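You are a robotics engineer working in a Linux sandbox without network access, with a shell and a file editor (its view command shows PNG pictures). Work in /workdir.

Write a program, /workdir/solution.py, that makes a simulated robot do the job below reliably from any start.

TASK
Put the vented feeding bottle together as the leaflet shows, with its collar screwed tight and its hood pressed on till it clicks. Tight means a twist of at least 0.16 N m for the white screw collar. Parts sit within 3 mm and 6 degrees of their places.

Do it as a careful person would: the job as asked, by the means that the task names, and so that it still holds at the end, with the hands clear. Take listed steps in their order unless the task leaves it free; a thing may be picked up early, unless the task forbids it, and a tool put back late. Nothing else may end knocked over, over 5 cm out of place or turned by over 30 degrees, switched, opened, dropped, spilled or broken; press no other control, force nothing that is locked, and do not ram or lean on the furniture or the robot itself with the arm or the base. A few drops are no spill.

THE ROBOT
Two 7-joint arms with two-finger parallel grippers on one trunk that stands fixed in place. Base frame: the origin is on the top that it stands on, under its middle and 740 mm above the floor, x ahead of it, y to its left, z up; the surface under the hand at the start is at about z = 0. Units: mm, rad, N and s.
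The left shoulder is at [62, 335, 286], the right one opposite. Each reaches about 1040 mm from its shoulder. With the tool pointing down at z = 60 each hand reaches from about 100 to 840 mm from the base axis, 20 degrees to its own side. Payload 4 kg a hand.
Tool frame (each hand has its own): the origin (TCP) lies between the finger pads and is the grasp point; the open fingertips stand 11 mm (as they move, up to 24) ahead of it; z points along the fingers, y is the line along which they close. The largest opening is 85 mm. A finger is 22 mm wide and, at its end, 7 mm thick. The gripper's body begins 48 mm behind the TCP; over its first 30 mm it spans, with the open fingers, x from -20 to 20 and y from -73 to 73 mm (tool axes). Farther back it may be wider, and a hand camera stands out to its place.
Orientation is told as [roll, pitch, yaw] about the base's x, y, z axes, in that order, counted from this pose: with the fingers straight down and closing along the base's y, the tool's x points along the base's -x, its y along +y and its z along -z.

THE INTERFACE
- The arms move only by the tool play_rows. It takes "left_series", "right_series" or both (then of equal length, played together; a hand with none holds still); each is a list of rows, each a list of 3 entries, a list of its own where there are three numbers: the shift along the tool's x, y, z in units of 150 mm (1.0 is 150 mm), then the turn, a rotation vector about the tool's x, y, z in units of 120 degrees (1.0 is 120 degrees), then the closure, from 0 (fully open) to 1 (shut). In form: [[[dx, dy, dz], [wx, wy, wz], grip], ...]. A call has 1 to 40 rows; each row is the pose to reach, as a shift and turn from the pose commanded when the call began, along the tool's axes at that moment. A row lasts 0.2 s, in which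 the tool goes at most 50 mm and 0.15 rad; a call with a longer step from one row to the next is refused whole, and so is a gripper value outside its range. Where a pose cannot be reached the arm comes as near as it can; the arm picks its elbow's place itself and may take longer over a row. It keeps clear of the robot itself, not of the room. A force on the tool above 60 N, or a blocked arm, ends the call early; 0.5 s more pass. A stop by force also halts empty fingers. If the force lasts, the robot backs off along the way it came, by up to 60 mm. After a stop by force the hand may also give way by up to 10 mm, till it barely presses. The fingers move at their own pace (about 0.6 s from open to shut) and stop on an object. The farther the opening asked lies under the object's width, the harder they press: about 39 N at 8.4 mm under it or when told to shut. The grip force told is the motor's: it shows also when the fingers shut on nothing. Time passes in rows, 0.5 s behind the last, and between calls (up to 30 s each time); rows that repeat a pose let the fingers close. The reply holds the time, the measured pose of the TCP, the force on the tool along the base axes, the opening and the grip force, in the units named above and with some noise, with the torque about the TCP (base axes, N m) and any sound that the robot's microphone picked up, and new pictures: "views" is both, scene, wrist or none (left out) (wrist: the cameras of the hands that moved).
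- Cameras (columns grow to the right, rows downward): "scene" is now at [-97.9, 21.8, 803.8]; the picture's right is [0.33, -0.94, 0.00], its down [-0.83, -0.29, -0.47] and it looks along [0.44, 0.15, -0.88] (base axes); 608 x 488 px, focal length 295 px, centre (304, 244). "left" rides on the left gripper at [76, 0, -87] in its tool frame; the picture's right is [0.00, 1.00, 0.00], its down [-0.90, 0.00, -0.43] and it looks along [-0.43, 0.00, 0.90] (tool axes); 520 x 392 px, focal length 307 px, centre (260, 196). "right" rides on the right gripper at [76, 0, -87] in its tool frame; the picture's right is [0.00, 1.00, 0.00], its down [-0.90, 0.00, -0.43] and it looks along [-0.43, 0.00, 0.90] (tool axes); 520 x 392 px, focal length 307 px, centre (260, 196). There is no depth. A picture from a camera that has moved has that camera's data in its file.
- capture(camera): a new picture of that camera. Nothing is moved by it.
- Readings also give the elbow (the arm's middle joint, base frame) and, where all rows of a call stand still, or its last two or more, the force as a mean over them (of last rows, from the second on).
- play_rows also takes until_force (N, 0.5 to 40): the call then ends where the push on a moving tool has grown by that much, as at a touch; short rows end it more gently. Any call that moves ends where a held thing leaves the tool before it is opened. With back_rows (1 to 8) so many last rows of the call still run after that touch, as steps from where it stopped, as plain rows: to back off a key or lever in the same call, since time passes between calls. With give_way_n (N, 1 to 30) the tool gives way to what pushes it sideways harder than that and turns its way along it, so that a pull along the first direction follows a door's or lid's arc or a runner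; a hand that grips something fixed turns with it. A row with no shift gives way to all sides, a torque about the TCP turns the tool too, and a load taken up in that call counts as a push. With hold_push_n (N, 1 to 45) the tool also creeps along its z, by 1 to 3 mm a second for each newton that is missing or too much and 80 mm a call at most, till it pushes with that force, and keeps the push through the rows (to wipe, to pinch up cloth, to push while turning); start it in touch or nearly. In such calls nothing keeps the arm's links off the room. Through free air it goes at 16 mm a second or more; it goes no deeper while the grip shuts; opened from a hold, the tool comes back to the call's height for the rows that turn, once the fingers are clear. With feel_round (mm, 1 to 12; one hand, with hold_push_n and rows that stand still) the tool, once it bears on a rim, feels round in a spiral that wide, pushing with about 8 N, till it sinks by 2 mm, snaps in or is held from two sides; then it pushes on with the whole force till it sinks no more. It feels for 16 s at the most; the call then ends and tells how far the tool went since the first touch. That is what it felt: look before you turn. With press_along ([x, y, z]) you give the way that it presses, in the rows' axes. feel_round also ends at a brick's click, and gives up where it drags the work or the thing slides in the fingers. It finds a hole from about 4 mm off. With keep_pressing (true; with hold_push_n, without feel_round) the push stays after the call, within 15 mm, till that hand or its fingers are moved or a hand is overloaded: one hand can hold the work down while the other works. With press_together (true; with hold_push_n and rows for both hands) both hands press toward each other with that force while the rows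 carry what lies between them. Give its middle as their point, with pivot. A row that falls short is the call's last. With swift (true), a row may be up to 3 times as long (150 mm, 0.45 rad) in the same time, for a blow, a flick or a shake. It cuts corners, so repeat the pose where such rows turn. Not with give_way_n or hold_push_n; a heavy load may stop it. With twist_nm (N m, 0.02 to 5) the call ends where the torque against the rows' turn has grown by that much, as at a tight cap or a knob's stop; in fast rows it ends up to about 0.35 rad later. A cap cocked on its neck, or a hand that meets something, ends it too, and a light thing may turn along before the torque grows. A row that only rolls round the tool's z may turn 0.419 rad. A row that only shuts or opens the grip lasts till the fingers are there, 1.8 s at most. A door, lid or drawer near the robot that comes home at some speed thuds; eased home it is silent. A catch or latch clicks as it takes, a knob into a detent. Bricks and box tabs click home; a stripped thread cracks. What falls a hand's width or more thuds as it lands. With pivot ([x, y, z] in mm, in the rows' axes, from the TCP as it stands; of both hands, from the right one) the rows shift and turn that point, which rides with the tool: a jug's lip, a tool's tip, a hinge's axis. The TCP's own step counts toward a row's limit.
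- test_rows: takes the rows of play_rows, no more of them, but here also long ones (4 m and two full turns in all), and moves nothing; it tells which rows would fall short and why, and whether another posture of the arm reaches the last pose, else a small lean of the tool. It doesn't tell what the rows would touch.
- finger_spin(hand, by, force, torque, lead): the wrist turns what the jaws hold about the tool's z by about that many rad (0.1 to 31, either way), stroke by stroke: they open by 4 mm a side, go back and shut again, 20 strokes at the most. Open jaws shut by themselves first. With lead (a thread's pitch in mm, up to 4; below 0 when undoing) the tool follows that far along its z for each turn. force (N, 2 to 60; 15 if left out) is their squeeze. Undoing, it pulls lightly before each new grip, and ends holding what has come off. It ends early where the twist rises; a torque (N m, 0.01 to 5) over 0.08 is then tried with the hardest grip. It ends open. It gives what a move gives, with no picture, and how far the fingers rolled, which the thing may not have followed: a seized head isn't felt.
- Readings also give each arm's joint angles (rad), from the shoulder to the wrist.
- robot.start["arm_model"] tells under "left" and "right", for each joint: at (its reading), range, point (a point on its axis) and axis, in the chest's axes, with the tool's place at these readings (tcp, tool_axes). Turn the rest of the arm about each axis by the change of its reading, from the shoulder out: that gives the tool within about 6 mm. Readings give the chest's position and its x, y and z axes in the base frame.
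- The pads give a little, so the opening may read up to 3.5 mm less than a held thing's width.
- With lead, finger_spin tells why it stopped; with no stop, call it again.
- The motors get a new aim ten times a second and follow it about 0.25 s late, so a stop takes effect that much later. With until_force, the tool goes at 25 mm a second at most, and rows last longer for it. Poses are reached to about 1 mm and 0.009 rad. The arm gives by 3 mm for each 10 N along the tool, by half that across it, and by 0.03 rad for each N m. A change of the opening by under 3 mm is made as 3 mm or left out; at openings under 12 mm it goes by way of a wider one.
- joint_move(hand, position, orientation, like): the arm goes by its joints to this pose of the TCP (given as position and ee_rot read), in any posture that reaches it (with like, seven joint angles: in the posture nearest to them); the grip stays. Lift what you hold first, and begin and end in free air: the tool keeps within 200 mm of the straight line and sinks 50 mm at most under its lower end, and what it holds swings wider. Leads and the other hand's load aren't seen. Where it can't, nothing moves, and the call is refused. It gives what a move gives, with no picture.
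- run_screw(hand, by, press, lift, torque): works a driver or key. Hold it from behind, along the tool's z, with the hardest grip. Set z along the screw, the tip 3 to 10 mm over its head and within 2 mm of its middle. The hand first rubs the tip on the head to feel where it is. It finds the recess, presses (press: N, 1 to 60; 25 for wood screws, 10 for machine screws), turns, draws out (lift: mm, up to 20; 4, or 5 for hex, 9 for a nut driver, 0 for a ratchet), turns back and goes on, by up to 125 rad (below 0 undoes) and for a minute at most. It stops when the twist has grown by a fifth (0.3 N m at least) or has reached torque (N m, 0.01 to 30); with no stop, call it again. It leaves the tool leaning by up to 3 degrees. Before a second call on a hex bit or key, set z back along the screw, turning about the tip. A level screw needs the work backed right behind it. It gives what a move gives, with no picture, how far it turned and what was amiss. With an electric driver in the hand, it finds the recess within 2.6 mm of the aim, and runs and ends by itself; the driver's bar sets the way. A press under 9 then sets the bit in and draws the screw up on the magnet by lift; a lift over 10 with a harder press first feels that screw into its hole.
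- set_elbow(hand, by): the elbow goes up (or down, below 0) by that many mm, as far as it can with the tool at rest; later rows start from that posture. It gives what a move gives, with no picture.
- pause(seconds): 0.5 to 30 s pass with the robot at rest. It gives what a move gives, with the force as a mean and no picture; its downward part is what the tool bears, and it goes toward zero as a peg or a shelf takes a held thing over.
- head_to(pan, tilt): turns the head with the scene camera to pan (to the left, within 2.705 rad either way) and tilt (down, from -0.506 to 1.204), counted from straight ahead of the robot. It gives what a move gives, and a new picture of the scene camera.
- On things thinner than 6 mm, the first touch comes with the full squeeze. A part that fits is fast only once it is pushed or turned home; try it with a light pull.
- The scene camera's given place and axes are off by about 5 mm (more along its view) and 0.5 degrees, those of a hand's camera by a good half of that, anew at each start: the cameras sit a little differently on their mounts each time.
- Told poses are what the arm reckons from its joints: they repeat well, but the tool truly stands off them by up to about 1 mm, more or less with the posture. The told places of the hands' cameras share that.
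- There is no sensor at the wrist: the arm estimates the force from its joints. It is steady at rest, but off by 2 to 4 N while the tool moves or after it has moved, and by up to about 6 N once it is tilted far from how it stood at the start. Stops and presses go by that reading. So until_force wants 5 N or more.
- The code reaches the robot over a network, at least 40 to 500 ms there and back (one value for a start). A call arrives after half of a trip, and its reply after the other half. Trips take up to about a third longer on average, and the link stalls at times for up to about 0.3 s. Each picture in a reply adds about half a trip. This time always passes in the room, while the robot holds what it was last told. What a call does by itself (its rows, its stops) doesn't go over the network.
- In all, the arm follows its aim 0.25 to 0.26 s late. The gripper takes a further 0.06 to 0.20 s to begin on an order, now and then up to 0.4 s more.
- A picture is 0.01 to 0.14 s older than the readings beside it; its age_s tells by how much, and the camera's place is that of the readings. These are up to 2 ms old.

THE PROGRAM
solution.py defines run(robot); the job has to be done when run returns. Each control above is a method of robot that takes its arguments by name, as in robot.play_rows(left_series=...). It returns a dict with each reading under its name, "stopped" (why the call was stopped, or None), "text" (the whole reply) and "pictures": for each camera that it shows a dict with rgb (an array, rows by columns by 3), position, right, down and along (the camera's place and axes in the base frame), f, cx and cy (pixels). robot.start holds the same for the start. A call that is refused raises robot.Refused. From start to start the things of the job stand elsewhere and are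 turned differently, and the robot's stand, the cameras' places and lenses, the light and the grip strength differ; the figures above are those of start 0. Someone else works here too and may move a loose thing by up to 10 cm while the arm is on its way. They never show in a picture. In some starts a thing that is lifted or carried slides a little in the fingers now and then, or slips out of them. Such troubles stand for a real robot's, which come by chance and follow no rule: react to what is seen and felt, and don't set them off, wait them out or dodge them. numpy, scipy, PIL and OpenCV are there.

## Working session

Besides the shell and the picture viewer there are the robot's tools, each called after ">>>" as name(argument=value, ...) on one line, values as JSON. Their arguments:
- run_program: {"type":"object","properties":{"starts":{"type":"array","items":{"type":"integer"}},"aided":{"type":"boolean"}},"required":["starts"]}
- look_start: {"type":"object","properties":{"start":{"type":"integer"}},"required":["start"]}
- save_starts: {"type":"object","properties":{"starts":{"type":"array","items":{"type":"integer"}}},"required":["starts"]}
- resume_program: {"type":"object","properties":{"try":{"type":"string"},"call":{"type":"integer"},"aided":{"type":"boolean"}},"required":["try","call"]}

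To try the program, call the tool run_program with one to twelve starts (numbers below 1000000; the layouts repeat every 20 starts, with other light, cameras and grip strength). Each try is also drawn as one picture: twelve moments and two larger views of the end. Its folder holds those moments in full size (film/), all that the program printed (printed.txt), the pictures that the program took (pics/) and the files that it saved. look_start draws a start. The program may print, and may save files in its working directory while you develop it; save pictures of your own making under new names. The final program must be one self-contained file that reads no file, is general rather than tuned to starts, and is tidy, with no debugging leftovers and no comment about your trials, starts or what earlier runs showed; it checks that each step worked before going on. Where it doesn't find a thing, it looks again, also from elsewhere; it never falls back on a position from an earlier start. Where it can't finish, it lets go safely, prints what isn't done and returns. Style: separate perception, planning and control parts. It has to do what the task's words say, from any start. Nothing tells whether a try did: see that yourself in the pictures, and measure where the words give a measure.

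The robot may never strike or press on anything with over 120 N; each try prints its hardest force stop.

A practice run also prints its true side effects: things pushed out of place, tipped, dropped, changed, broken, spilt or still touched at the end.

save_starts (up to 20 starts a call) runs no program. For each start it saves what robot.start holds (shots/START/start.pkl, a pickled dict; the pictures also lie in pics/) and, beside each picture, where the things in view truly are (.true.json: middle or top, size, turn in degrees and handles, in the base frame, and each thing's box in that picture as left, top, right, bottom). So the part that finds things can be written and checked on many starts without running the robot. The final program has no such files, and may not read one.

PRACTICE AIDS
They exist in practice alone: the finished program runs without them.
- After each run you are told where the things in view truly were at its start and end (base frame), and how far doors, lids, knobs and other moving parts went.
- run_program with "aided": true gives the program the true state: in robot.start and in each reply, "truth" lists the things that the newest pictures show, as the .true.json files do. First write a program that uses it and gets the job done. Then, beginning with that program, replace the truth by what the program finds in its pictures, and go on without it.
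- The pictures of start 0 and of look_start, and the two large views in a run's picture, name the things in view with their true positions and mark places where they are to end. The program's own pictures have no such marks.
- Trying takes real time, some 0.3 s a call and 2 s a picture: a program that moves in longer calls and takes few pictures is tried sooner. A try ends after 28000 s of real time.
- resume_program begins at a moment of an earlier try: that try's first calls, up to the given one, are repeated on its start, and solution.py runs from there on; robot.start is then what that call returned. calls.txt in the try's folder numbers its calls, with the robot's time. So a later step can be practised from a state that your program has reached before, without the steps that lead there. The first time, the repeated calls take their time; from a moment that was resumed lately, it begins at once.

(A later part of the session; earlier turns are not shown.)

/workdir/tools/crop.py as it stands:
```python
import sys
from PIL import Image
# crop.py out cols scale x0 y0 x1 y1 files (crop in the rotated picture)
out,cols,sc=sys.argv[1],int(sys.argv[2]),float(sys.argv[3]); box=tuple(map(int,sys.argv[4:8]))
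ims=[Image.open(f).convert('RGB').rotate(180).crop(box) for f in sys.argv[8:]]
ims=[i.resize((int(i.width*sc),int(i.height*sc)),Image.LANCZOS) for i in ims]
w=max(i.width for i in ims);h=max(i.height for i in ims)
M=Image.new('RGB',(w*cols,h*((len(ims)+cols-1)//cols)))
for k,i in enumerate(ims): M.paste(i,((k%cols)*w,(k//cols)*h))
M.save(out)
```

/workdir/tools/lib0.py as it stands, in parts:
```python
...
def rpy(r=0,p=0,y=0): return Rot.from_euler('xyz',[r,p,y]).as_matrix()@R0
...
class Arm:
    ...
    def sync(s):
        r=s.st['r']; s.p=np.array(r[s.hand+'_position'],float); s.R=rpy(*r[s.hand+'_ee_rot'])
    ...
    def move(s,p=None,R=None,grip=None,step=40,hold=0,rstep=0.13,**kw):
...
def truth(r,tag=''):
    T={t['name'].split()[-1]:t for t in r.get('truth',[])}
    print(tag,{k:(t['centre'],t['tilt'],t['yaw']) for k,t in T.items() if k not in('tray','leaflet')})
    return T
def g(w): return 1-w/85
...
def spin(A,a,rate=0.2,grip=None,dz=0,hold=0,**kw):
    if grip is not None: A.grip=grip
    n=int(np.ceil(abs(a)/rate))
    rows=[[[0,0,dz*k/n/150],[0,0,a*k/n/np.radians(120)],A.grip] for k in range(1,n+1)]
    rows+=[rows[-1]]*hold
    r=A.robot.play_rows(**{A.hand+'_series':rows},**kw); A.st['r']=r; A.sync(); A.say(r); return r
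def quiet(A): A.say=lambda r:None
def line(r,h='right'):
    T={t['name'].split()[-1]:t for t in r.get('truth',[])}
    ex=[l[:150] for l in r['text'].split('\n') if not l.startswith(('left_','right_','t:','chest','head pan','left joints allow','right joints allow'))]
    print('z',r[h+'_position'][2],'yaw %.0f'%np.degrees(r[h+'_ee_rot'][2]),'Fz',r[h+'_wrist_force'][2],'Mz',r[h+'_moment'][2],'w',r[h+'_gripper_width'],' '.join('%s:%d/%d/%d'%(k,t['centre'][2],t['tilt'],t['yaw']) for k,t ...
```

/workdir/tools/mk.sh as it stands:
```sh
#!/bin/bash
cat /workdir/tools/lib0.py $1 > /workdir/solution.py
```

```bash
cd /workdir; head -20 runs/014*/printed.txt | cut -c1-250; tail -2 runs/014*/calls.txt; P=$(ls -d runs/014*)/pics; python3 tools/crop.py tmp/a.png 5 1 110 20 410 300 $(ls $P/*right.png | tail -20 | head -15)
```

```text
z 57.0 yaw -175 Fz -0.4 Mz 0.07 w 12.5 bottle:63/0/-76 teat:25/0/-122 collar:21/0/-122 hood:25/0/-122 
0.0
z 57.0 yaw -175 Fz -0.7 Mz 0.08 w 9.9 bottle:63/0/-76 teat:25/0/-122 collar:21/0/-122 hood:25/0/-122 
6.8
z 57.0 yaw -175 Fz -0.6 Mz 0.07 w 9.0 bottle:63/0/-76 teat:25/0/-122 collar:21/0/-122 hood:25/0/-122 
16.9
z 215.0 yaw -175 Fz -1.0 Mz 0.12 w 9.0 bottle:63/0/-76 teat:183/0/-122 collar:21/0/-122 hood:25/0/-122 
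z 215.2 yaw -175 Fz -1.0 Mz -0.01 w 9.0 bottle:63/0/-76 teat:183/0/-122 collar:21/0/-122 hood:25/0/-122 
z 198.3 yaw -175 Fz 0.2 Mz 0.12 w 9.0 bottle:63/0/-76 teat:166/0/-122 collar:21/0/-122 hood:25/0/-122 ["stopped in row 7 (right hand): the force on the tool changed by as much as was asked; the commanded pose now lies on the row's line, as far along 
z 198.3 yaw -175 Fz -0.5 Mz 0.11 w 39.7 bottle:63/0/-76 teat:156/0/-120 collar:21/0/-122 hood:25/0/-122 
teat done {'bottle': ([239.0, 134.0, 63.0], 0, -76.0), 'tube': ([239.0, 135.0, 73.0], 0, -88.0), 'plug': ([239.0, 135.0, 136.0], 0, -87.0), 'teat': ([238.0, 135.0, 156.0], 0, -120.0), 'collar': ([274.0, -76.0, 21.0], 0, -122.0), 'hood': ([210.0, -116
z 32.2 yaw 145 Fz 0.9 Mz 0.11 w 73.0 bottle:63/0/-76 teat:156/0/-120 collar:21/0/-122 hood:25/0/-122 
z 32.5 yaw 145 Fz 1.0 Mz 0.11 w 57.9 bottle:63/0/-76 teat:156/0/-120 collar:21/0/-122 hood:25/0/-122 
 {'bottle': ([239.0, 134.0, 63.0], 0, -76.0), 'tube': ([239.0, 135.0, 73.0], 0, -88.0), 'plug': ([239.0, 135.0, 136.0], 0, -87.0), 'teat': ([238.0, 135.0, 156.0], 0, -120.0), 'collar': ([240.0, 133.0, 208.0], 1, 38.0), 'hood': ([210.0, -116.0, 25.0],
z 165.5 yaw -60 Fz -0.7 Mz 0.08 w 57.3 bottle:63/0/-76 teat:156/0/-120 collar:154/1/39 hood:25/0/-122 ["stopped in row 6 (right hand): the force on the tool changed by as much as was asked; the commanded pose now lies on the row's line, as far along 
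 {'bottle': ([239.0, 134.0, 63.0], 0, -76.0), 'tube': ([239.0, 134.0, 73.0], 0, -88.0), 'plug': ([239.0, 134.0, 136.0], 0, -87.0), 'teat': ([239.0, 134.0, 156.0], 0, -120.0), 'collar': ([240.0, 133.0, 154.0], 1, 39.0), 'hood': ([210.0, -116.0, 25.0],
z 147.6 yaw 168 Fz 10.5 Mz 0.1 w 57.3 bottle:62/0/-81 teat:156/1/-115 collar:136/0/-93 hood:25/0/-122 
z 146.9 yaw 168 Fz 8.7 Mz 0.01 w 57.9 bottle:62/0/-86 teat:156/1/-121 collar:135/0/135 hood:25/0/-122 
z 145.1 yaw 169 Fz 11.0 Mz 0.01 w 56.0 bottle:63/0/-89 teat:156/1/-125 collar:134/0/4 hood:25/0/-122 
z 143.6 yaw 168 Fz 10.2 Mz 0.05 w 57.9 bottle:62/0/-93 teat:156/1/-129 collar:133/0/-128 hood:25/0/-122 
77 159.4 s play_rows
78 161.7 s play_rows
```

View /workdir/tmp/a.png

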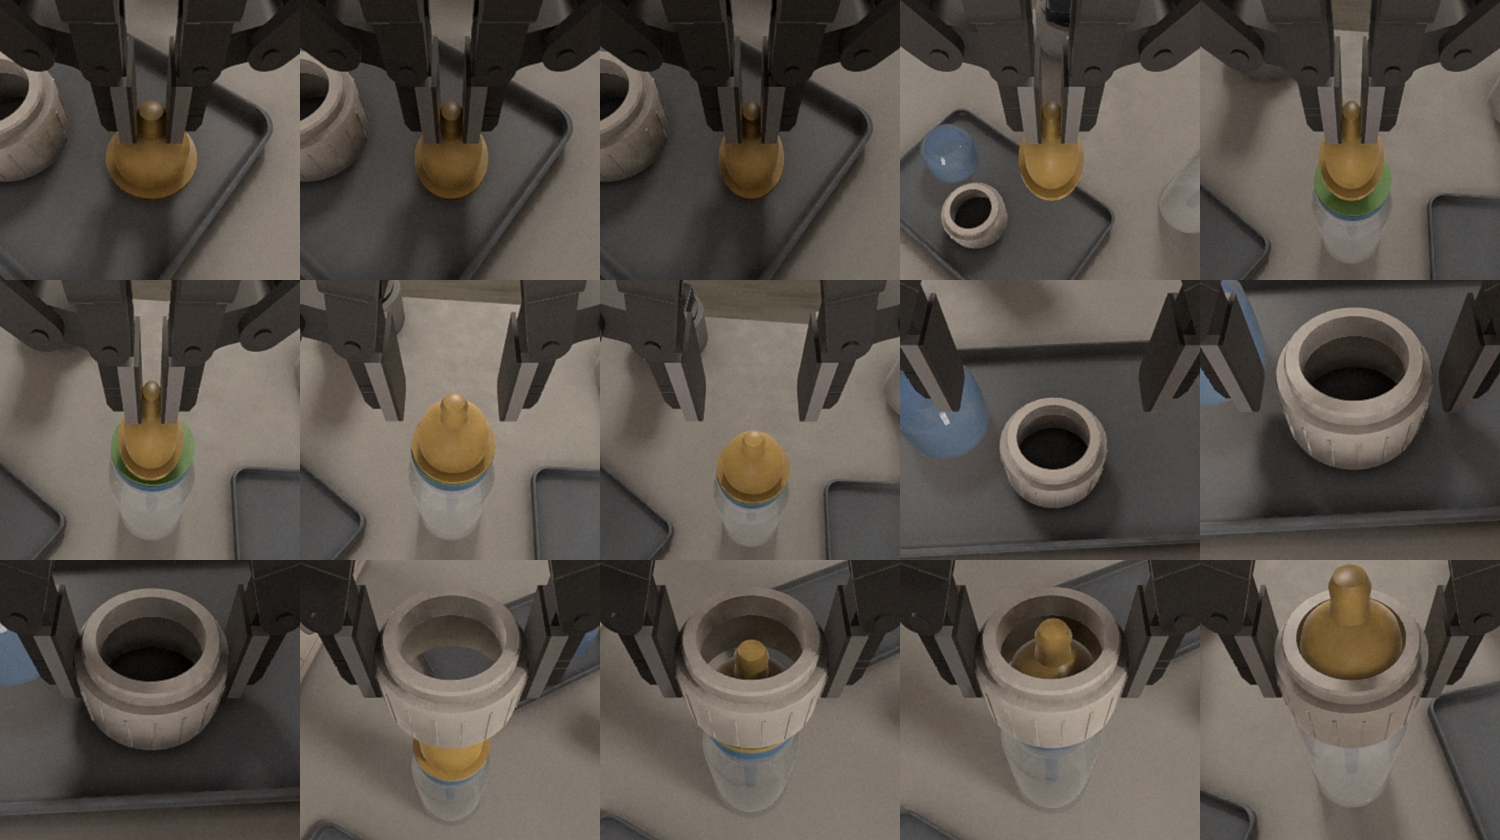

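```bash
cd /workdir; cat > tmp/e12.py <<'E'
def run(robot):
    st={'r':robot.start}
    A=Arm(robot,'right',st); B=Arm(robot,'left',st); quiet(A); quiet(B)
    xy=lambda n,z: np.array([240,134,z],float)
    e=np.radians(30); az=np.radians(70); u=np.array([np.cos(az),np.sin(az),0])
    r=B.move(xy('bottle',60)+u*5,step=15,hold=2,views='wrist'); line(r,'left')
    r=B.move(grip=1,views='both'); line(r,'left'); truth(r)
    A.move(xy('bottle',143),hold=2,step=25)
    for k in range(3):
        A.move(grip=1)
        for i in range(12):
            r=spin(A,0.2,rate=0.1,dz=0.1,hold=1,views='wrist'); 
            ms=[r['right_moment'][2]]
            print('L',r['left_moment'][2],end=' '); line(r)
        A.move(grip=g(72))
        spin(A,-2.4,0.3)
        r=robot.set_elbow(hand='right',by=200); st['r']=r; A.sync()
        A.move(xy('bottle',142),hold=2)
E
tools/mk.sh tmp/e12.py
```

```text
(no output)
```

>>> resume_program(try="014_start0", call=78, aided=true)

```text
start 0: the program ran to its end; ended at 244 s after 54 calls; force stops 0; side effects: feeder is still touched; picture: runs/015_start0/film.png
truly, at the start (base frame, mm): wide-neck feeding bottle middle [239.0, 134.0, 63.0], turned -76.0 degrees; blue vent tube middle [266.0, 330.0, 65.0], turned -88.0 degrees; green vent plug middle [254.0, 260.0, 13.0], turned -88.0 degrees; yellow latex teat middle [282.0, -1.0, 25.0], turned -122.0 degrees; white screw collar middle [274.0, -76.0, 21.0], turned -122.0 degrees; blue teat hood middle [210.0, -116.0, 25.0], turned -122.0 degrees; feeding bottle leaflet middle [561.0, 109.0, 133.0], turned -73.0 degrees; teat parts tray middle [259.0, -66.0, 7.0], turned -122.0 degrees; vent parts tray middle [257.0, 295.0, 32.0], turned -88.0 degrees
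truly, at the end (base frame, mm): wide-neck feeding bottle middle [241.0, 136.0, 64.0], turned -125.0 degrees; blue vent tube middle [241.0, 136.0, 74.0], turned -136.0 degrees; yellow latex teat middle [243.0, 134.0, 157.0], turned -171.0 degrees; white screw collar middle [243.0, 135.0, 132.0], turned -43.0 degrees; blue teat hood middle [210.0, -116.0, 25.0], turned -122.0 degrees; vent parts tray middle [257.0, 295.0, 32.0], turned -88.0 degrees; teat parts tray middle [259.0, -67.0, 7.0], turned -122.0 degrees; feeding bottle leaflet middle [561.0, 109.0, 133.0], turned -73.0 degrees
/0/-45 hood:25/0/-122 
L -1.75 z 142.1 yaw -92 Fz 1.5 Mz 1.08 w 56.0 bottle:63/0/-128 teat:156/0/-175 collar:131/0/-47 hood:25/0/-122 
L -1.24 z 141.8 yaw -104 Fz 2.1 Mz 0.88 w 57.9 bottle:63/0/-128 teat:156/0/-175 collar:131/0/-46 hood:25/0/-122 
L -0.89 z 141.8 yaw -117 Fz 1.1 Mz 0.38 w 57.0 bottle:63/0/-127 teat:156/0/-174 collar:131/0/-45 hood:25/0/-122 
L -1.83 z 141.5 yaw -126 Fz -1.1 Mz 1.53 w 57.0 bottle:63/0/-129 teat:156/0/-176 collar:131/0/-47 hood:25/0/-122 
L -1.0 z 141.6 yaw -139 Fz -0.5 Mz 0.65 w 57.9 bottle:63/0/-128 teat:156/0/-175 collar:131/0/-46 hood:25/0/-122 
L -1.13 z 141.8 yaw -151 Fz 1.0 Mz 0.96 w 56.0 bottle:63/0/-128 teat:156/0/-174 collar:131/0/-46 hood:25/0/-122 
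L -1.65 z 141.4 yaw -162 Fz 0.4 Mz 1.11 w 57.6 bottle:63/0/-128 teat:156/0/-175 collar:131/0/-47 hood:25/0/-122 
L -1.05 z 141.5 yaw -174 Fz 0.3 Mz 0.63 w 57.3 bottle:63/0/-128 teat:156/0/-174 collar:131/0/-46 hood:25/0/-122 
L -1.94 z 141.7 yaw 176 Fz 3.7 Mz 1.56 w 56.3 bottle:63/0/-129 teat:156/0/-176 collar:131/0/-48 hood:25/0/-122 
L -1.09 z 141.3 yaw 164 Fz 2.1 Mz 0.7 w 57.9 bottle:63/0/-128 teat:156/0/-175 collar:131/0/-47 hood:25/0/-122 
L -1.69 z 142.8 yaw -69 Fz 2.9 Mz 1.14 w 57.3 bottle:63/0/-129 teat:156/0/-176 collar:131/0/-47 hood:25/0/-122 
L -1.15 z 142.1 yaw -82 Fz 4.4 Mz 0.86 w 57.6 bottle:63/0/-128 teat:156/0/-175 collar:131/0/-46 hood:25/0/-122 
L -1.87 z 142.2 yaw -93 Fz 1.9 Mz 0.98 w 56.0 bottle:63/0/-129 teat:156/0/-176 collar:131/0/-47 hood:25/0/-122 
L -1.84 z 142.1 yaw -104 Fz 4.7 Mz 1.2 w 57.9 bottle:63/1/-130 teat:156/1/-177 collar:132/1/-48 hood:25/0/-122 
L -1.44 z 143.2 yaw -116 Fz 7.3 Mz 1.05 w 56.3 bottle:64/2/-129 teat:157/3/-176 collar:132/2/-47 hood:25/0/-122 
L -1.43 z 142.9 yaw -127 Fz 6.1 Mz 1.18 w 56.3 bottle:64/3/-129 teat:157/3/-176 collar:132/3/-48 hood:25/0/-122 
L -0.85 z 142.8 yaw -139 Fz 7.5 Mz 0.55 w 55.0 bottle:64/3/-128 teat:157/3/-175 collar:132/3/-47 hood:25/0/-122 
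L -0.14 z 143.7 yaw -151 Fz 9.2 Mz 0.15 w 51.5 bottle:64/4/-128 teat:157/4/-175 collar:133/4/-46 hood:25/0/-122 
L -0.7 z 144.8 yaw -162 Fz 10.1 Mz 0.58 w 47.7 bottle:64/4/-128 teat:157/4/-175 collar:133/4/-46 hood:25/0/-122 
L -0.45 z 145.6 yaw -174 Fz 12.2 Mz 0.17 w 33.9 bottle:65/5/-127 teat:157/5/-174 collar:133/5/-45 hood:25/0/-122 
L -0.17 z 145.5 yaw 175 Fz 9.9 Mz -0.02 w 0.0 bottle:65/5/-124 teat:157/5/-170 collar:133/5/-42 hood:25/0/-122 
L -0.03 z 145.5 yaw 163 Fz 9.9 Mz 0.01 w 0.0 bottle:65/5/-124 teat:157/5/-170 collar:133/5/-42 hood:25/0/-122
```

```bash
cd /workdir; head -20 runs/015*/printed.txt | cut -c1-250 | sed 's/hood.*122//'
```

```text
z 59.3 yaw -110 Fz 0.1 Mz -0.31 w 85.1 bottle:63/0/-126 teat:156/0/-173 collar:132/0/97  
z 59.4 yaw -110 Fz 0.7 Mz -0.3 w 56.0 bottle:63/0/-126 teat:156/0/-173 collar:132/0/97  
 {'bottle': ([240.0, 136.0, 63.0], 0, -126.0), 'tube': ([240.0, 136.0, 73.0], 0, -138.0), 'plug': ([241.0, 136.0, 136.0], 0, -138.0), 'teat': ([241.0, 136.0, 156.0], 0, -173.0), 'collar': ([240.0, 136.0, 132.0], 0, 97.0), 'hood': ([210.0, -116.0, 25.
L -0.4 z 143.9 yaw -72 Fz 2.0 Mz 0.02 w 57.6 bottle:63/0/-126 teat:156/0/-173 collar:132/0/85  
L -0.26 z 143.8 yaw -83 Fz 2.7 Mz 0.11 w 57.6 bottle:63/0/-126 teat:156/0/-173 collar:132/0/74  
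L -0.45 z 143.7 yaw -95 Fz 2.8 Mz -0.07 w 57.6 bottle:63/0/-126 teat:156/0/-173 collar:132/0/62  
L -0.32 z 143.8 yaw -106 Fz 2.2 Mz -0.14 w 57.6 bottle:63/0/-126 teat:156/0/-173 collar:132/0/51  
L -0.2 z 143.8 yaw -117 Fz 2.7 Mz 0.06 w 57.6 bottle:63/0/-126 teat:156/0/-173 collar:132/0/40  
L -0.4 z 143.6 yaw -129 Fz 3.4 Mz 0.13 w 57.6 bottle:63/0/-126 teat:156/0/-173 collar:132/0/28  
L -0.46 z 143.6 yaw -140 Fz 1.5 Mz 0.13 w 57.6 bottle:63/0/-126 teat:156/0/-173 collar:132/0/17  
L -0.5 z 143.5 yaw -152 Fz 2.2 Mz -0.1 w 57.6 bottle:63/0/-126 teat:156/0/-173 collar:132/0/6  
L -0.33 z 143.3 yaw -163 Fz 4.4 Mz -0.01 w 57.6 bottle:63/0/-126 teat:156/0/-173 collar:131/0/-6  
L -0.26 z 143.3 yaw -175 Fz 2.1 Mz -0.08 w 57.6 bottle:63/0/-126 teat:156/0/-173 collar:131/0/-17  
L -0.4 z 143.1 yaw 174 Fz 3.3 Mz -0.08 w 57.6 bottle:63/0/-126 teat:156/0/-173 collar:131/0/-28  
L -0.27 z 143.1 yaw 162 Fz 1.9 Mz -0.05 w 57.6 bottle:63/0/-126 teat:156/0/-173 collar:131/0/-40  
L -1.76 z 142.2 yaw -69 Fz 0.5 Mz 1.12 w 57.6 bottle:63/0/-128 teat:156/0/-175 collar:131/0/-47  
L -1.09 z 142.2 yaw -82 Fz 0.4 Mz 0.69 w 57.6 bottle:63/0/-127 teat:156/0/-174 collar:131/0/-45  
L -1.75 z 142.1 yaw -92 Fz 1.5 Mz 1.08 w 56.0 bottle:63/0/-128 teat:156/0/-175 collar:131/0/-47  
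L -1.24 z 141.8 yaw -104 Fz 2.1 Mz 0.88 w 57.9 bottle:63/0/-128 teat:156/0/-175 collar:131/0/-46  
L -0.89 z 141.8 yaw -117 Fz 1.1 Mz 0.38 w 57.0 bottle:63/0/-127 teat:156/0/-174 collar:131/0/-45  
```

```bash
cd /workdir; sed -n 78,83p runs/015*/calls.txt; cat > tmp/e13.py <<'E'
def run(robot):
    st={'r':robot.start}
    A=Arm(robot,'right',st); B=Arm(robot,'left',st); quiet(A); quiet(B); B.grip=1
    xy=lambda n,z: np.array([240,135,z],float)
    line(robot.start)
    for k in range(2):
        r=robot.finger_spin(hand='right',by=6,force=15,torque=0.35,lead=3); st['r']=r; A.sync()
        print([l for l in r['text'].split('\n') if not l.startswith(('left_','right_','chest','head'))]); line(r); line(robot.capture(camera='right')|{k:v for k,v in r.items() if k.startswith('right_')})
    A.move(xy('',142),hold=2); A.move(grip=1)
    print('undo')
    for i in range(10):
        r=spin(A,-0.012,rate=0.012,hold=1,views='wrist' if i%3==0 else 'none'); print('L',r['left_moment'][2],end=' '); line(r)
    print('redo')
    for i in range(14):
        r=spin(A,0.012,rate=0.012,hold=1,views='wrist' if i%3==0 else 'none'); print('L',r['left_moment'][2],end=' '); line(r)
        if r['right_moment'][2]>0.5: break
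    A.move(grip=g(72)); A.move(xy('',230))
    B.move(grip=0); az=np.radians(70); u=np.array([np.cos(az),np.sin(az),0])
    B.move(B.p+u*55+[0,0,15]); B.move(xy('',300)+u*140)
    A.move([210,-116,230],rpy(0,0,np.radians(235)))
    A.move(R=rpy(0,0,np.radians(130)))
    A.move([210,-116,90],hold=2,views='wrist')
    r=A.move([210,-116,35],step=20,hold=2,views='wrist'); line(r)
    for w in (52,48): r=A.move(grip=g(w),hold=3,views='wrist'); line(r); print(r['right_finger_force'])
    A.move([210,-116,230]); r=A.move(xy('',230),rpy(0,0,np.radians(200)),hold=2,views='wrist'); truth(r)
    r=A.move(xy('',165),step=3,until_force=6,views='wrist'); line(r); truth(r)
E
tools/mk.sh tmp/e13.py
```

```text
78 161.5 s play_rows
79 163.4 s play_rows
80 165.2 s play_rows
81 167.1 s play_rows
82 169.2 s play_rows
83 170.5 s play_rows
```

>>> resume_program(try="015_start0", call=81, aided=true)

```text
start 0: the program ran to its end; ended at 250 s after 43 calls; force stops 0; side effects: feeder hood is still touched; picture: runs/016_start0/film.png
truly, at the start (base frame, mm): wide-neck feeding bottle middle [239.0, 134.0, 63.0], turned -76.0 degrees; blue vent tube middle [266.0, 330.0, 65.0], turned -88.0 degrees; green vent plug middle [254.0, 260.0, 13.0], turned -88.0 degrees; yellow latex teat middle [282.0, -1.0, 25.0], turned -122.0 degrees; white screw collar middle [274.0, -76.0, 21.0], turned -122.0 degrees; blue teat hood middle [210.0, -116.0, 25.0], turned -122.0 degrees; feeding bottle leaflet middle [561.0, 109.0, 133.0], turned -73.0 degrees; teat parts tray middle [259.0, -66.0, 7.0], turned -122.0 degrees; vent parts tray middle [257.0, 295.0, 32.0], turned -88.0 degrees
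truly, at the end (base frame, mm): wide-neck feeding bottle middle [240.0, 136.0, 63.0], turned -126.0 degrees; blue vent tube middle [240.0, 137.0, 73.0], turned -138.0 degrees; yellow latex teat middle [240.0, 137.0, 156.0], turned -173.0 degrees; white screw collar middle [240.0, 136.0, 131.0], turned -46.0 degrees; blue teat hood middle [243.0, 136.0, 169.0], turned -56.0 degrees; vent parts tray middle [257.0, 295.0, 32.0], turned -88.0 degrees; teat parts tray middle [259.0, -67.0, 7.0], turned -122.0 degrees; feeding bottle leaflet middle [561.0, 109.0, 133.0], turned -73.0 degrees
73 collar:131/0/-40 hood:25/0/-122 
redo
L -0.24 z 142.5 yaw -147 Fz -0.9 Mz 0.08 w 56.3 bottle:63/0/-126 teat:156/0/-173 collar:131/0/-40 hood:25/0/-122 
L -0.25 z 142.5 yaw -147 Fz -0.2 Mz 0.24 w 56.3 bottle:63/0/-126 teat:156/0/-173 collar:131/0/-41 hood:25/0/-122 
L -0.09 z 142.7 yaw -148 Fz -0.3 Mz 0.01 w 56.3 bottle:63/0/-126 teat:156/0/-173 collar:131/0/-42 hood:25/0/-122 
L -0.13 z 142.6 yaw -149 Fz 0.0 Mz 0.02 w 56.3 bottle:63/0/-126 teat:156/0/-173 collar:131/0/-42 hood:25/0/-122 
L -0.26 z 142.6 yaw -150 Fz 0.1 Mz -0.12 w 56.3 bottle:63/0/-126 teat:156/0/-173 collar:131/0/-43 hood:25/0/-122 
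L -0.35 z 142.6 yaw -150 Fz -0.4 Mz 0.01 w 56.3 bottle:63/0/-126 teat:156/0/-173 collar:131/0/-44 hood:25/0/-122 
L -0.17 z 142.6 yaw -151 Fz 0.7 Mz 0.03 w 56.3 bottle:63/0/-126 teat:156/0/-173 collar:131/0/-44 hood:25/0/-122 
L -0.17 z 142.6 yaw -151 Fz 1.4 Mz -0.05 w 56.3 bottle:63/0/-126 teat:156/0/-173 collar:131/0/-45 hood:25/0/-122 
L 0.03 z 142.6 yaw -152 Fz 0.5 Mz -0.06 w 56.3 bottle:63/0/-126 teat:156/0/-173 collar:131/0/-46 hood:25/0/-122 
L -0.11 z 142.6 yaw -153 Fz -0.9 Mz 0.03 w 56.3 bottle:63/0/-126 teat:156/0/-173 collar:131/0/-46 hood:25/0/-122 
L -0.49 z 142.6 yaw -153 Fz 0.2 Mz 0.34 w 56.3 bottle:63/0/-127 teat:156/0/-173 collar:131/0/-47 hood:25/0/-122 
L -0.63 z 142.6 yaw -153 Fz -1.5 Mz 0.32 w 56.3 bottle:63/0/-127 teat:156/0/-174 collar:131/0/-47 hood:25/0/-122 
L -0.72 z 142.6 yaw -154 Fz -1.7 Mz 0.55 w 56.3 bottle:63/0/-127 teat:156/0/-174 collar:131/0/-47 hood:25/0/-122 
z 35.5 yaw 129 Fz 0.7 Mz 0.0 w 72.3 bottle:63/0/-126 teat:156/0/-173 collar:131/0/-46 hood:25/0/-122 
z 35.6 yaw 129 Fz 1.0 Mz -0.02 w 53.8 bottle:63/0/-126 teat:156/0/-173 collar:131/0/-46 hood:25/0/-123 
18.1
z 35.6 yaw 129 Fz 1.2 Mz -0.01 w 53.8 bottle:63/0/-126 teat:156/0/-173 collar:131/0/-46 hood:25/0/-123 
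22.5
 {'bottle': ([240.0, 136.0, 63.0], 0, -126.0), 'teat': ([240.0, 137.0, 156.0], 0, -173.0), 'collar': ([240.0, 136.0, 131.0], 0, -46.0), 'hood': ([242.0, 136.0, 219.0], 1, -55.0)}
z 179.6 yaw -162 Fz 0.8 Mz -0.05 w 53.1 bottle:63/0/-126 teat:156/0/-173 collar:131/0/-46 hood:169/1/-56 ["stopped in row 19 (right hand): the force on the tool changed by as much as was asked; the commanded pose now lies on the row's line, as far along as "]
 {'bottle': ([240.0, 136.0, 63.0], 0, -126.0), 'tube': ([240.0, 137.0, 73.0], 0, -138.0), 'teat': ([240.0, 137.0, 156.0], 0, -173.0), 'collar': ([240.0, 136.0, 131.0], 0, -46.0), 'hood': ([243.0, 136.0, 169.0], 1, -56.0)}
```

```bash
cd /workdir; head -22 runs/016*/printed.txt | cut -c1-450 | sed 's/hood:25.*122//'; tail -1 runs/016*/calls.txt
```

```text
z 143.6 yaw -60 Fz 0.8 Mz 0.12 w 71.7 bottle:63/0/-126 teat:156/0/-173 collar:132/0/97  
['t: 184.1', 'fingers rolled: 2.286', 'strokes: 3', 'stopped: the twist at the wrist rose to the torque asked for']
z 143.5 yaw -153 Fz -0.1 Mz 0.01 w 71.0 bottle:63/0/-126 teat:156/0/-173 collar:131/0/-46  ['fingers rolled: 2.286', 'strokes: 3', 'stopped: the twist at the wrist rose to the torque asked for']
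z 143.5 yaw -153 Fz -0.1 Mz 0.01 w 71.0 bottle:63/0/-126 teat:156/0/-173 collar:131/0/-46  ['taken']
['t: 195.4', 'fingers rolled: 0.0', 'strokes: 2', 'stopped: the twist at the wrist rose to the torque asked for']
z 144.0 yaw -153 Fz -0.2 Mz 0.07 w 70.1 bottle:63/0/-126 teat:156/0/-173 collar:131/0/-46  ['fingers rolled: 0.0', 'strokes: 2', 'stopped: the twist at the wrist rose to the torque asked for']
z 144.0 yaw -153 Fz -0.2 Mz 0.07 w 70.1 bottle:63/0/-126 teat:156/0/-173 collar:131/0/-46  ['taken']
undo
L -0.18 z 142.4 yaw -153 Fz 0.1 Mz -0.24 w 56.3 bottle:63/0/-126 teat:156/0/-173 collar:131/0/-46  
L -0.07 z 142.5 yaw -152 Fz -0.9 Mz -0.15 w 56.3 bottle:63/0/-126 teat:156/0/-173 collar:131/0/-45  
L -0.29 z 142.5 yaw -151 Fz -0.5 Mz -0.07 w 56.3 bottle:63/0/-126 teat:156/0/-173 collar:131/0/-44  
L -0.28 z 142.5 yaw -151 Fz -1.1 Mz 0.03 w 56.3 bottle:63/0/-126 teat:156/0/-173 collar:131/0/-44  
L -0.15 z 142.5 yaw -150 Fz 0.6 Mz -0.04 w 56.3 bottle:63/0/-126 teat:156/0/-173 collar:131/0/-43  
L -0.3 z 142.5 yaw -149 Fz -0.8 Mz 0.07 w 56.3 bottle:63/0/-126 teat:156/0/-173 collar:131/0/-42  
L -0.32 z 142.5 yaw -148 Fz -0.1 Mz -0.02 w 56.3 bottle:63/0/-126 teat:156/0/-173 collar:131/0/-42  
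L -0.37 z 142.5 yaw -148 Fz -0.7 Mz 0.09 w 56.3 bottle:63/0/-126 teat:156/0/-173 collar:131/0/-41  
L -0.26 z 142.5 yaw -147 Fz 1.1 Mz 0.23 w 56.3 bottle:63/0/-126 teat:156/0/-173 collar:131/0/-40  
L -0.15 z 142.5 yaw -146 Fz 1.3 Mz -0.08 w 56.3 bottle:63/0/-126 teat:156/0/-173 collar:131/0/-40  
redo
L -0.24 z 142.5 yaw -147 Fz -0.9 Mz 0.08 w 56.3 bottle:63/0/-126 teat:156/0/-173 collar:131/0/-40  
L -0.25 z 142.5 yaw -147 Fz -0.2 Mz 0.24 w 56.3 bottle:63/0/-126 teat:156/0/-173 collar:131/0/-41  
L -0.09 z 142.7 yaw -148 Fz -0.3 Mz 0.01 w 56.3 bottle:63/0/-126 teat:156/0/-173 collar:131/0/-42  
124 250.1 s play_rows
```

```bash
cd /workdir; cat > tmp/e14.py <<'E'
def run(robot):
    st={'r':robot.start}
    A=Arm(robot,'right',st); quiet(A); A.grip=g(48)
    A.move(A.p+[0,0,4]); r=A.move(A.p+[-3,0,0],hold=2,views='wrist'); truth(r)
    r=A.move(A.p+[0,0,-25],step=2,until_force=6,views='wrist'); line(r); truth(r)
    r=A.move(grip=g(72),views='wrist'); line(r)
    r=A.move([240,136,235],hold=2,views='wrist'); line(r)
    r=A.move(grip=g(14)); 
    r=A.move([240,136,195],step=3,until_force=6,views='wrist'); line(r)
    for i in range(14):
        r=A.move(A.p+[0,0,-1.5],hold=1,views='wrist'); line(r)
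        if r['right_wrist_force'][2]>48: break
    r=A.move([240,136,250],hold=2,views='wrist'); line(r); truth(r)
E
tools/mk.sh tmp/e14.py
```

```text
(no output)
```

>>> resume_program(try="016_start0", call=124, aided=true)

```text
start 0: the program ran to its end; ended at 277 s after 22 calls; force stops 0; side effects: none; picture: runs/017_start0/film.png
truly, at the start (base frame, mm): wide-neck feeding bottle middle [239.0, 134.0, 63.0], turned -76.0 degrees; blue vent tube middle [266.0, 330.0, 65.0], turned -88.0 degrees; green vent plug middle [254.0, 260.0, 13.0], turned -88.0 degrees; yellow latex teat middle [282.0, -1.0, 25.0], turned -122.0 degrees; white screw collar middle [274.0, -76.0, 21.0], turned -122.0 degrees; blue teat hood middle [210.0, -116.0, 25.0], turned -122.0 degrees; feeding bottle leaflet middle [561.0, 109.0, 133.0], turned -73.0 degrees; teat parts tray middle [259.0, -66.0, 7.0], turned -122.0 degrees; vent parts tray middle [257.0, 295.0, 32.0], turned -88.0 degrees
truly, at the end (base frame, mm): wide-neck feeding bottle middle [240.0, 136.0, 63.0], turned -126.0 degrees; yellow latex teat middle [240.0, 136.0, 156.0], turned -173.0 degrees; white screw collar middle [240.0, 136.0, 131.0], turned -46.0 degrees; blue teat hood middle [240.0, 136.0, 163.0], turned -57.0 degrees; vent parts tray middle [257.0, 295.0, 32.0], turned -88.0 degrees; teat parts tray middle [259.0, -67.0, 7.0], turned -122.0 degrees; feeding bottle leaflet middle [561.0, 109.0, 133.0], turned -73.0 degrees
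s far along as t"]
 {'bottle': ([240.0, 136.0, 63.0], 0, -126.0), 'tube': ([240.0, 136.0, 73.0], 0, -138.0), 'teat': ([240.0, 136.0, 156.0], 0, -173.0), 'collar': ([240.0, 136.0, 131.0], 0, -46.0), 'hood': ([240.0, 136.0, 164.0], 0, -57.0)}
z 174.7 yaw -162 Fz 1.2 Mz 0.08 w 72.3 bottle:63/0/-126 teat:156/0/-173 collar:131/0/-46 hood:164/0/-56 
z 234.7 yaw -162 Fz -1.2 Mz -0.08 w 72.3 bottle:63/0/-126 teat:156/0/-173 collar:131/0/-46 hood:164/0/-56 
z 208.9 yaw -162 Fz 1.0 Mz -0.06 w 13.4 bottle:63/0/-126 teat:156/0/-173 collar:131/0/-46 hood:164/0/-56 ["stopped in row 11 (right hand): the force on the tool changed by as much as was asked; the commanded pose now lies on the row's line, as far along as "]
z 208.8 yaw -162 Fz 2.6 Mz -0.06 w 13.4 bottle:63/0/-126 teat:156/0/-173 collar:131/0/-46 hood:164/0/-57 
z 208.8 yaw -162 Fz 5.9 Mz -0.06 w 13.4 bottle:63/0/-126 teat:156/0/-173 collar:131/0/-46 hood:164/0/-57 
z 208.7 yaw -161 Fz 7.6 Mz -0.06 w 13.4 bottle:63/0/-126 teat:156/0/-173 collar:131/0/-46 hood:164/0/-56 
z 208.7 yaw -162 Fz 11.1 Mz -0.08 w 13.4 bottle:63/0/-126 teat:156/0/-173 collar:131/0/-46 hood:164/0/-57 
z 208.6 yaw -162 Fz 13.0 Mz -0.05 w 13.4 bottle:63/0/-126 teat:156/0/-173 collar:131/0/-46 hood:164/0/-57 
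z 208.6 yaw -161 Fz 16.4 Mz -0.05 w 13.4 bottle:63/0/-126 teat:156/0/-173 collar:131/0/-46 hood:164/0/-56 
z 208.5 yaw -162 Fz 17.9 Mz -0.04 w 13.4 bottle:63/0/-126 teat:156/0/-173 collar:131/0/-46 hood:164/0/-57 
z 207.6 yaw -162 Fz 20.1 Mz 0.06 w 14.1 bottle:63/0/-126 teat:156/0/-173 collar:131/0/-46 hood:163/0/-57 ['heard: snap']
z 207.8 yaw -161 Fz 21.4 Mz 0.1 w 14.1 bottle:63/0/-126 teat:156/0/-173 collar:131/0/-46 hood:163/0/-57 
z 207.7 yaw -161 Fz 24.7 Mz 0.1 w 14.1 bottle:63/0/-126 teat:156/0/-172 collar:131/0/-46 hood:163/0/-56 
z 207.7 yaw -161 Fz 26.4 Mz 0.08 w 14.1 bottle:63/0/-126 teat:156/0/-172 collar:131/0/-46 hood:163/0/-56 
z 207.7 yaw -161 Fz 29.4 Mz 0.09 w 14.4 bottle:63/0/-126 teat:156/0/-172 collar:131/0/-46 hood:163/0/-56 
z 207.7 yaw -161 Fz 31.2 Mz 0.09 w 14.4 bottle:63/0/-126 teat:156/0/-173 collar:131/0/-46 hood:163/0/-57 
z 207.7 yaw -161 Fz 34.5 Mz 0.02 w 14.4 bottle:63/0/-126 teat:156/0/-173 collar:131/0/-46 hood:163/0/-57 
z 249.6 yaw -161 Fz -0.9 Mz -0.16 w 13.4 bottle:63/0/-126 teat:156/0/-173 collar:131/0/-46 hood:163/0/-57 
 {'bottle': ([240.0, 136.0, 63.0], 0, -126.0), 'teat': ([240.0, 136.0, 156.0], 0, -173.0), 'collar': ([240.0, 136.0, 131.0], 0, -46.0), 'hood': ([240.0, 136.0, 163.0], 0, -57.0)}
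```

```bash
cd /workdir; head -9 runs/017*/printed.txt | cut -c1-300; P=$(ls -d runs/017*)/pics; python3 tools/crop.py tmp/a.png 5 1 110 20 410 300 $(ls $P/*right.png | head -6 | tail -4) $(ls $P/*right.png | tail -1)
```

```text
 {'bottle': ([240.0, 136.0, 63.0], 0, -126.0), 'tube': ([240.0, 136.0, 73.0], 0, -138.0), 'teat': ([240.0, 136.0, 156.0], 0, -173.0), 'collar': ([240.0, 136.0, 131.0], 0, -46.0), 'hood': ([240.0, 136.0, 173.0], 0, -56.0)}
z 174.8 yaw -162 Fz 2.1 Mz 0.07 w 53.1 bottle:63/0/-126 teat:156/0/-173 collar:131/0/-46 hood:164/0/-57 ["stopped in row 7 (right hand): the force on the tool changed by as much as was asked; the commanded pose now lies on the row's line, as far along as t"]
 {'bottle': ([240.0, 136.0, 63.0], 0, -126.0), 'tube': ([240.0, 136.0, 73.0], 0, -138.0), 'teat': ([240.0, 136.0, 156.0], 0, -173.0), 'collar': ([240.0, 136.0, 131.0], 0, -46.0), 'hood': ([240.0, 136.0, 164.0], 0, -57.0)}
z 174.7 yaw -162 Fz 1.2 Mz 0.08 w 72.3 bottle:63/0/-126 teat:156/0/-173 collar:131/0/-46 hood:164/0/-56 
z 234.7 yaw -162 Fz -1.2 Mz -0.08 w 72.3 bottle:63/0/-126 teat:156/0/-173 collar:131/0/-46 hood:164/0/-56 
z 208.9 yaw -162 Fz 1.0 Mz -0.06 w 13.4 bottle:63/0/-126 teat:156/0/-173 collar:131/0/-46 hood:164/0/-56 ["stopped in row 11 (right hand): the force on the tool changed by as much as was asked; the commanded pose now lies on the row's line, as far along as "]
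z 208.8 yaw -162 Fz 2.6 Mz -0.06 w 13.4 bottle:63/0/-126 teat:156/0/-173 collar:131/0/-46 hood:164/0/-57 
z 208.8 yaw -162 Fz 5.9 Mz -0.06 w 13.4 bottle:63/0/-126 teat:156/0/-173 collar:131/0/-46 hood:164/0/-57 
z 208.7 yaw -161 Fz 7.6 Mz -0.06 w 13.4 bottle:63/0/-126 teat:156/0/-173 collar:131/0/-46 hood:164/0/-56 
```

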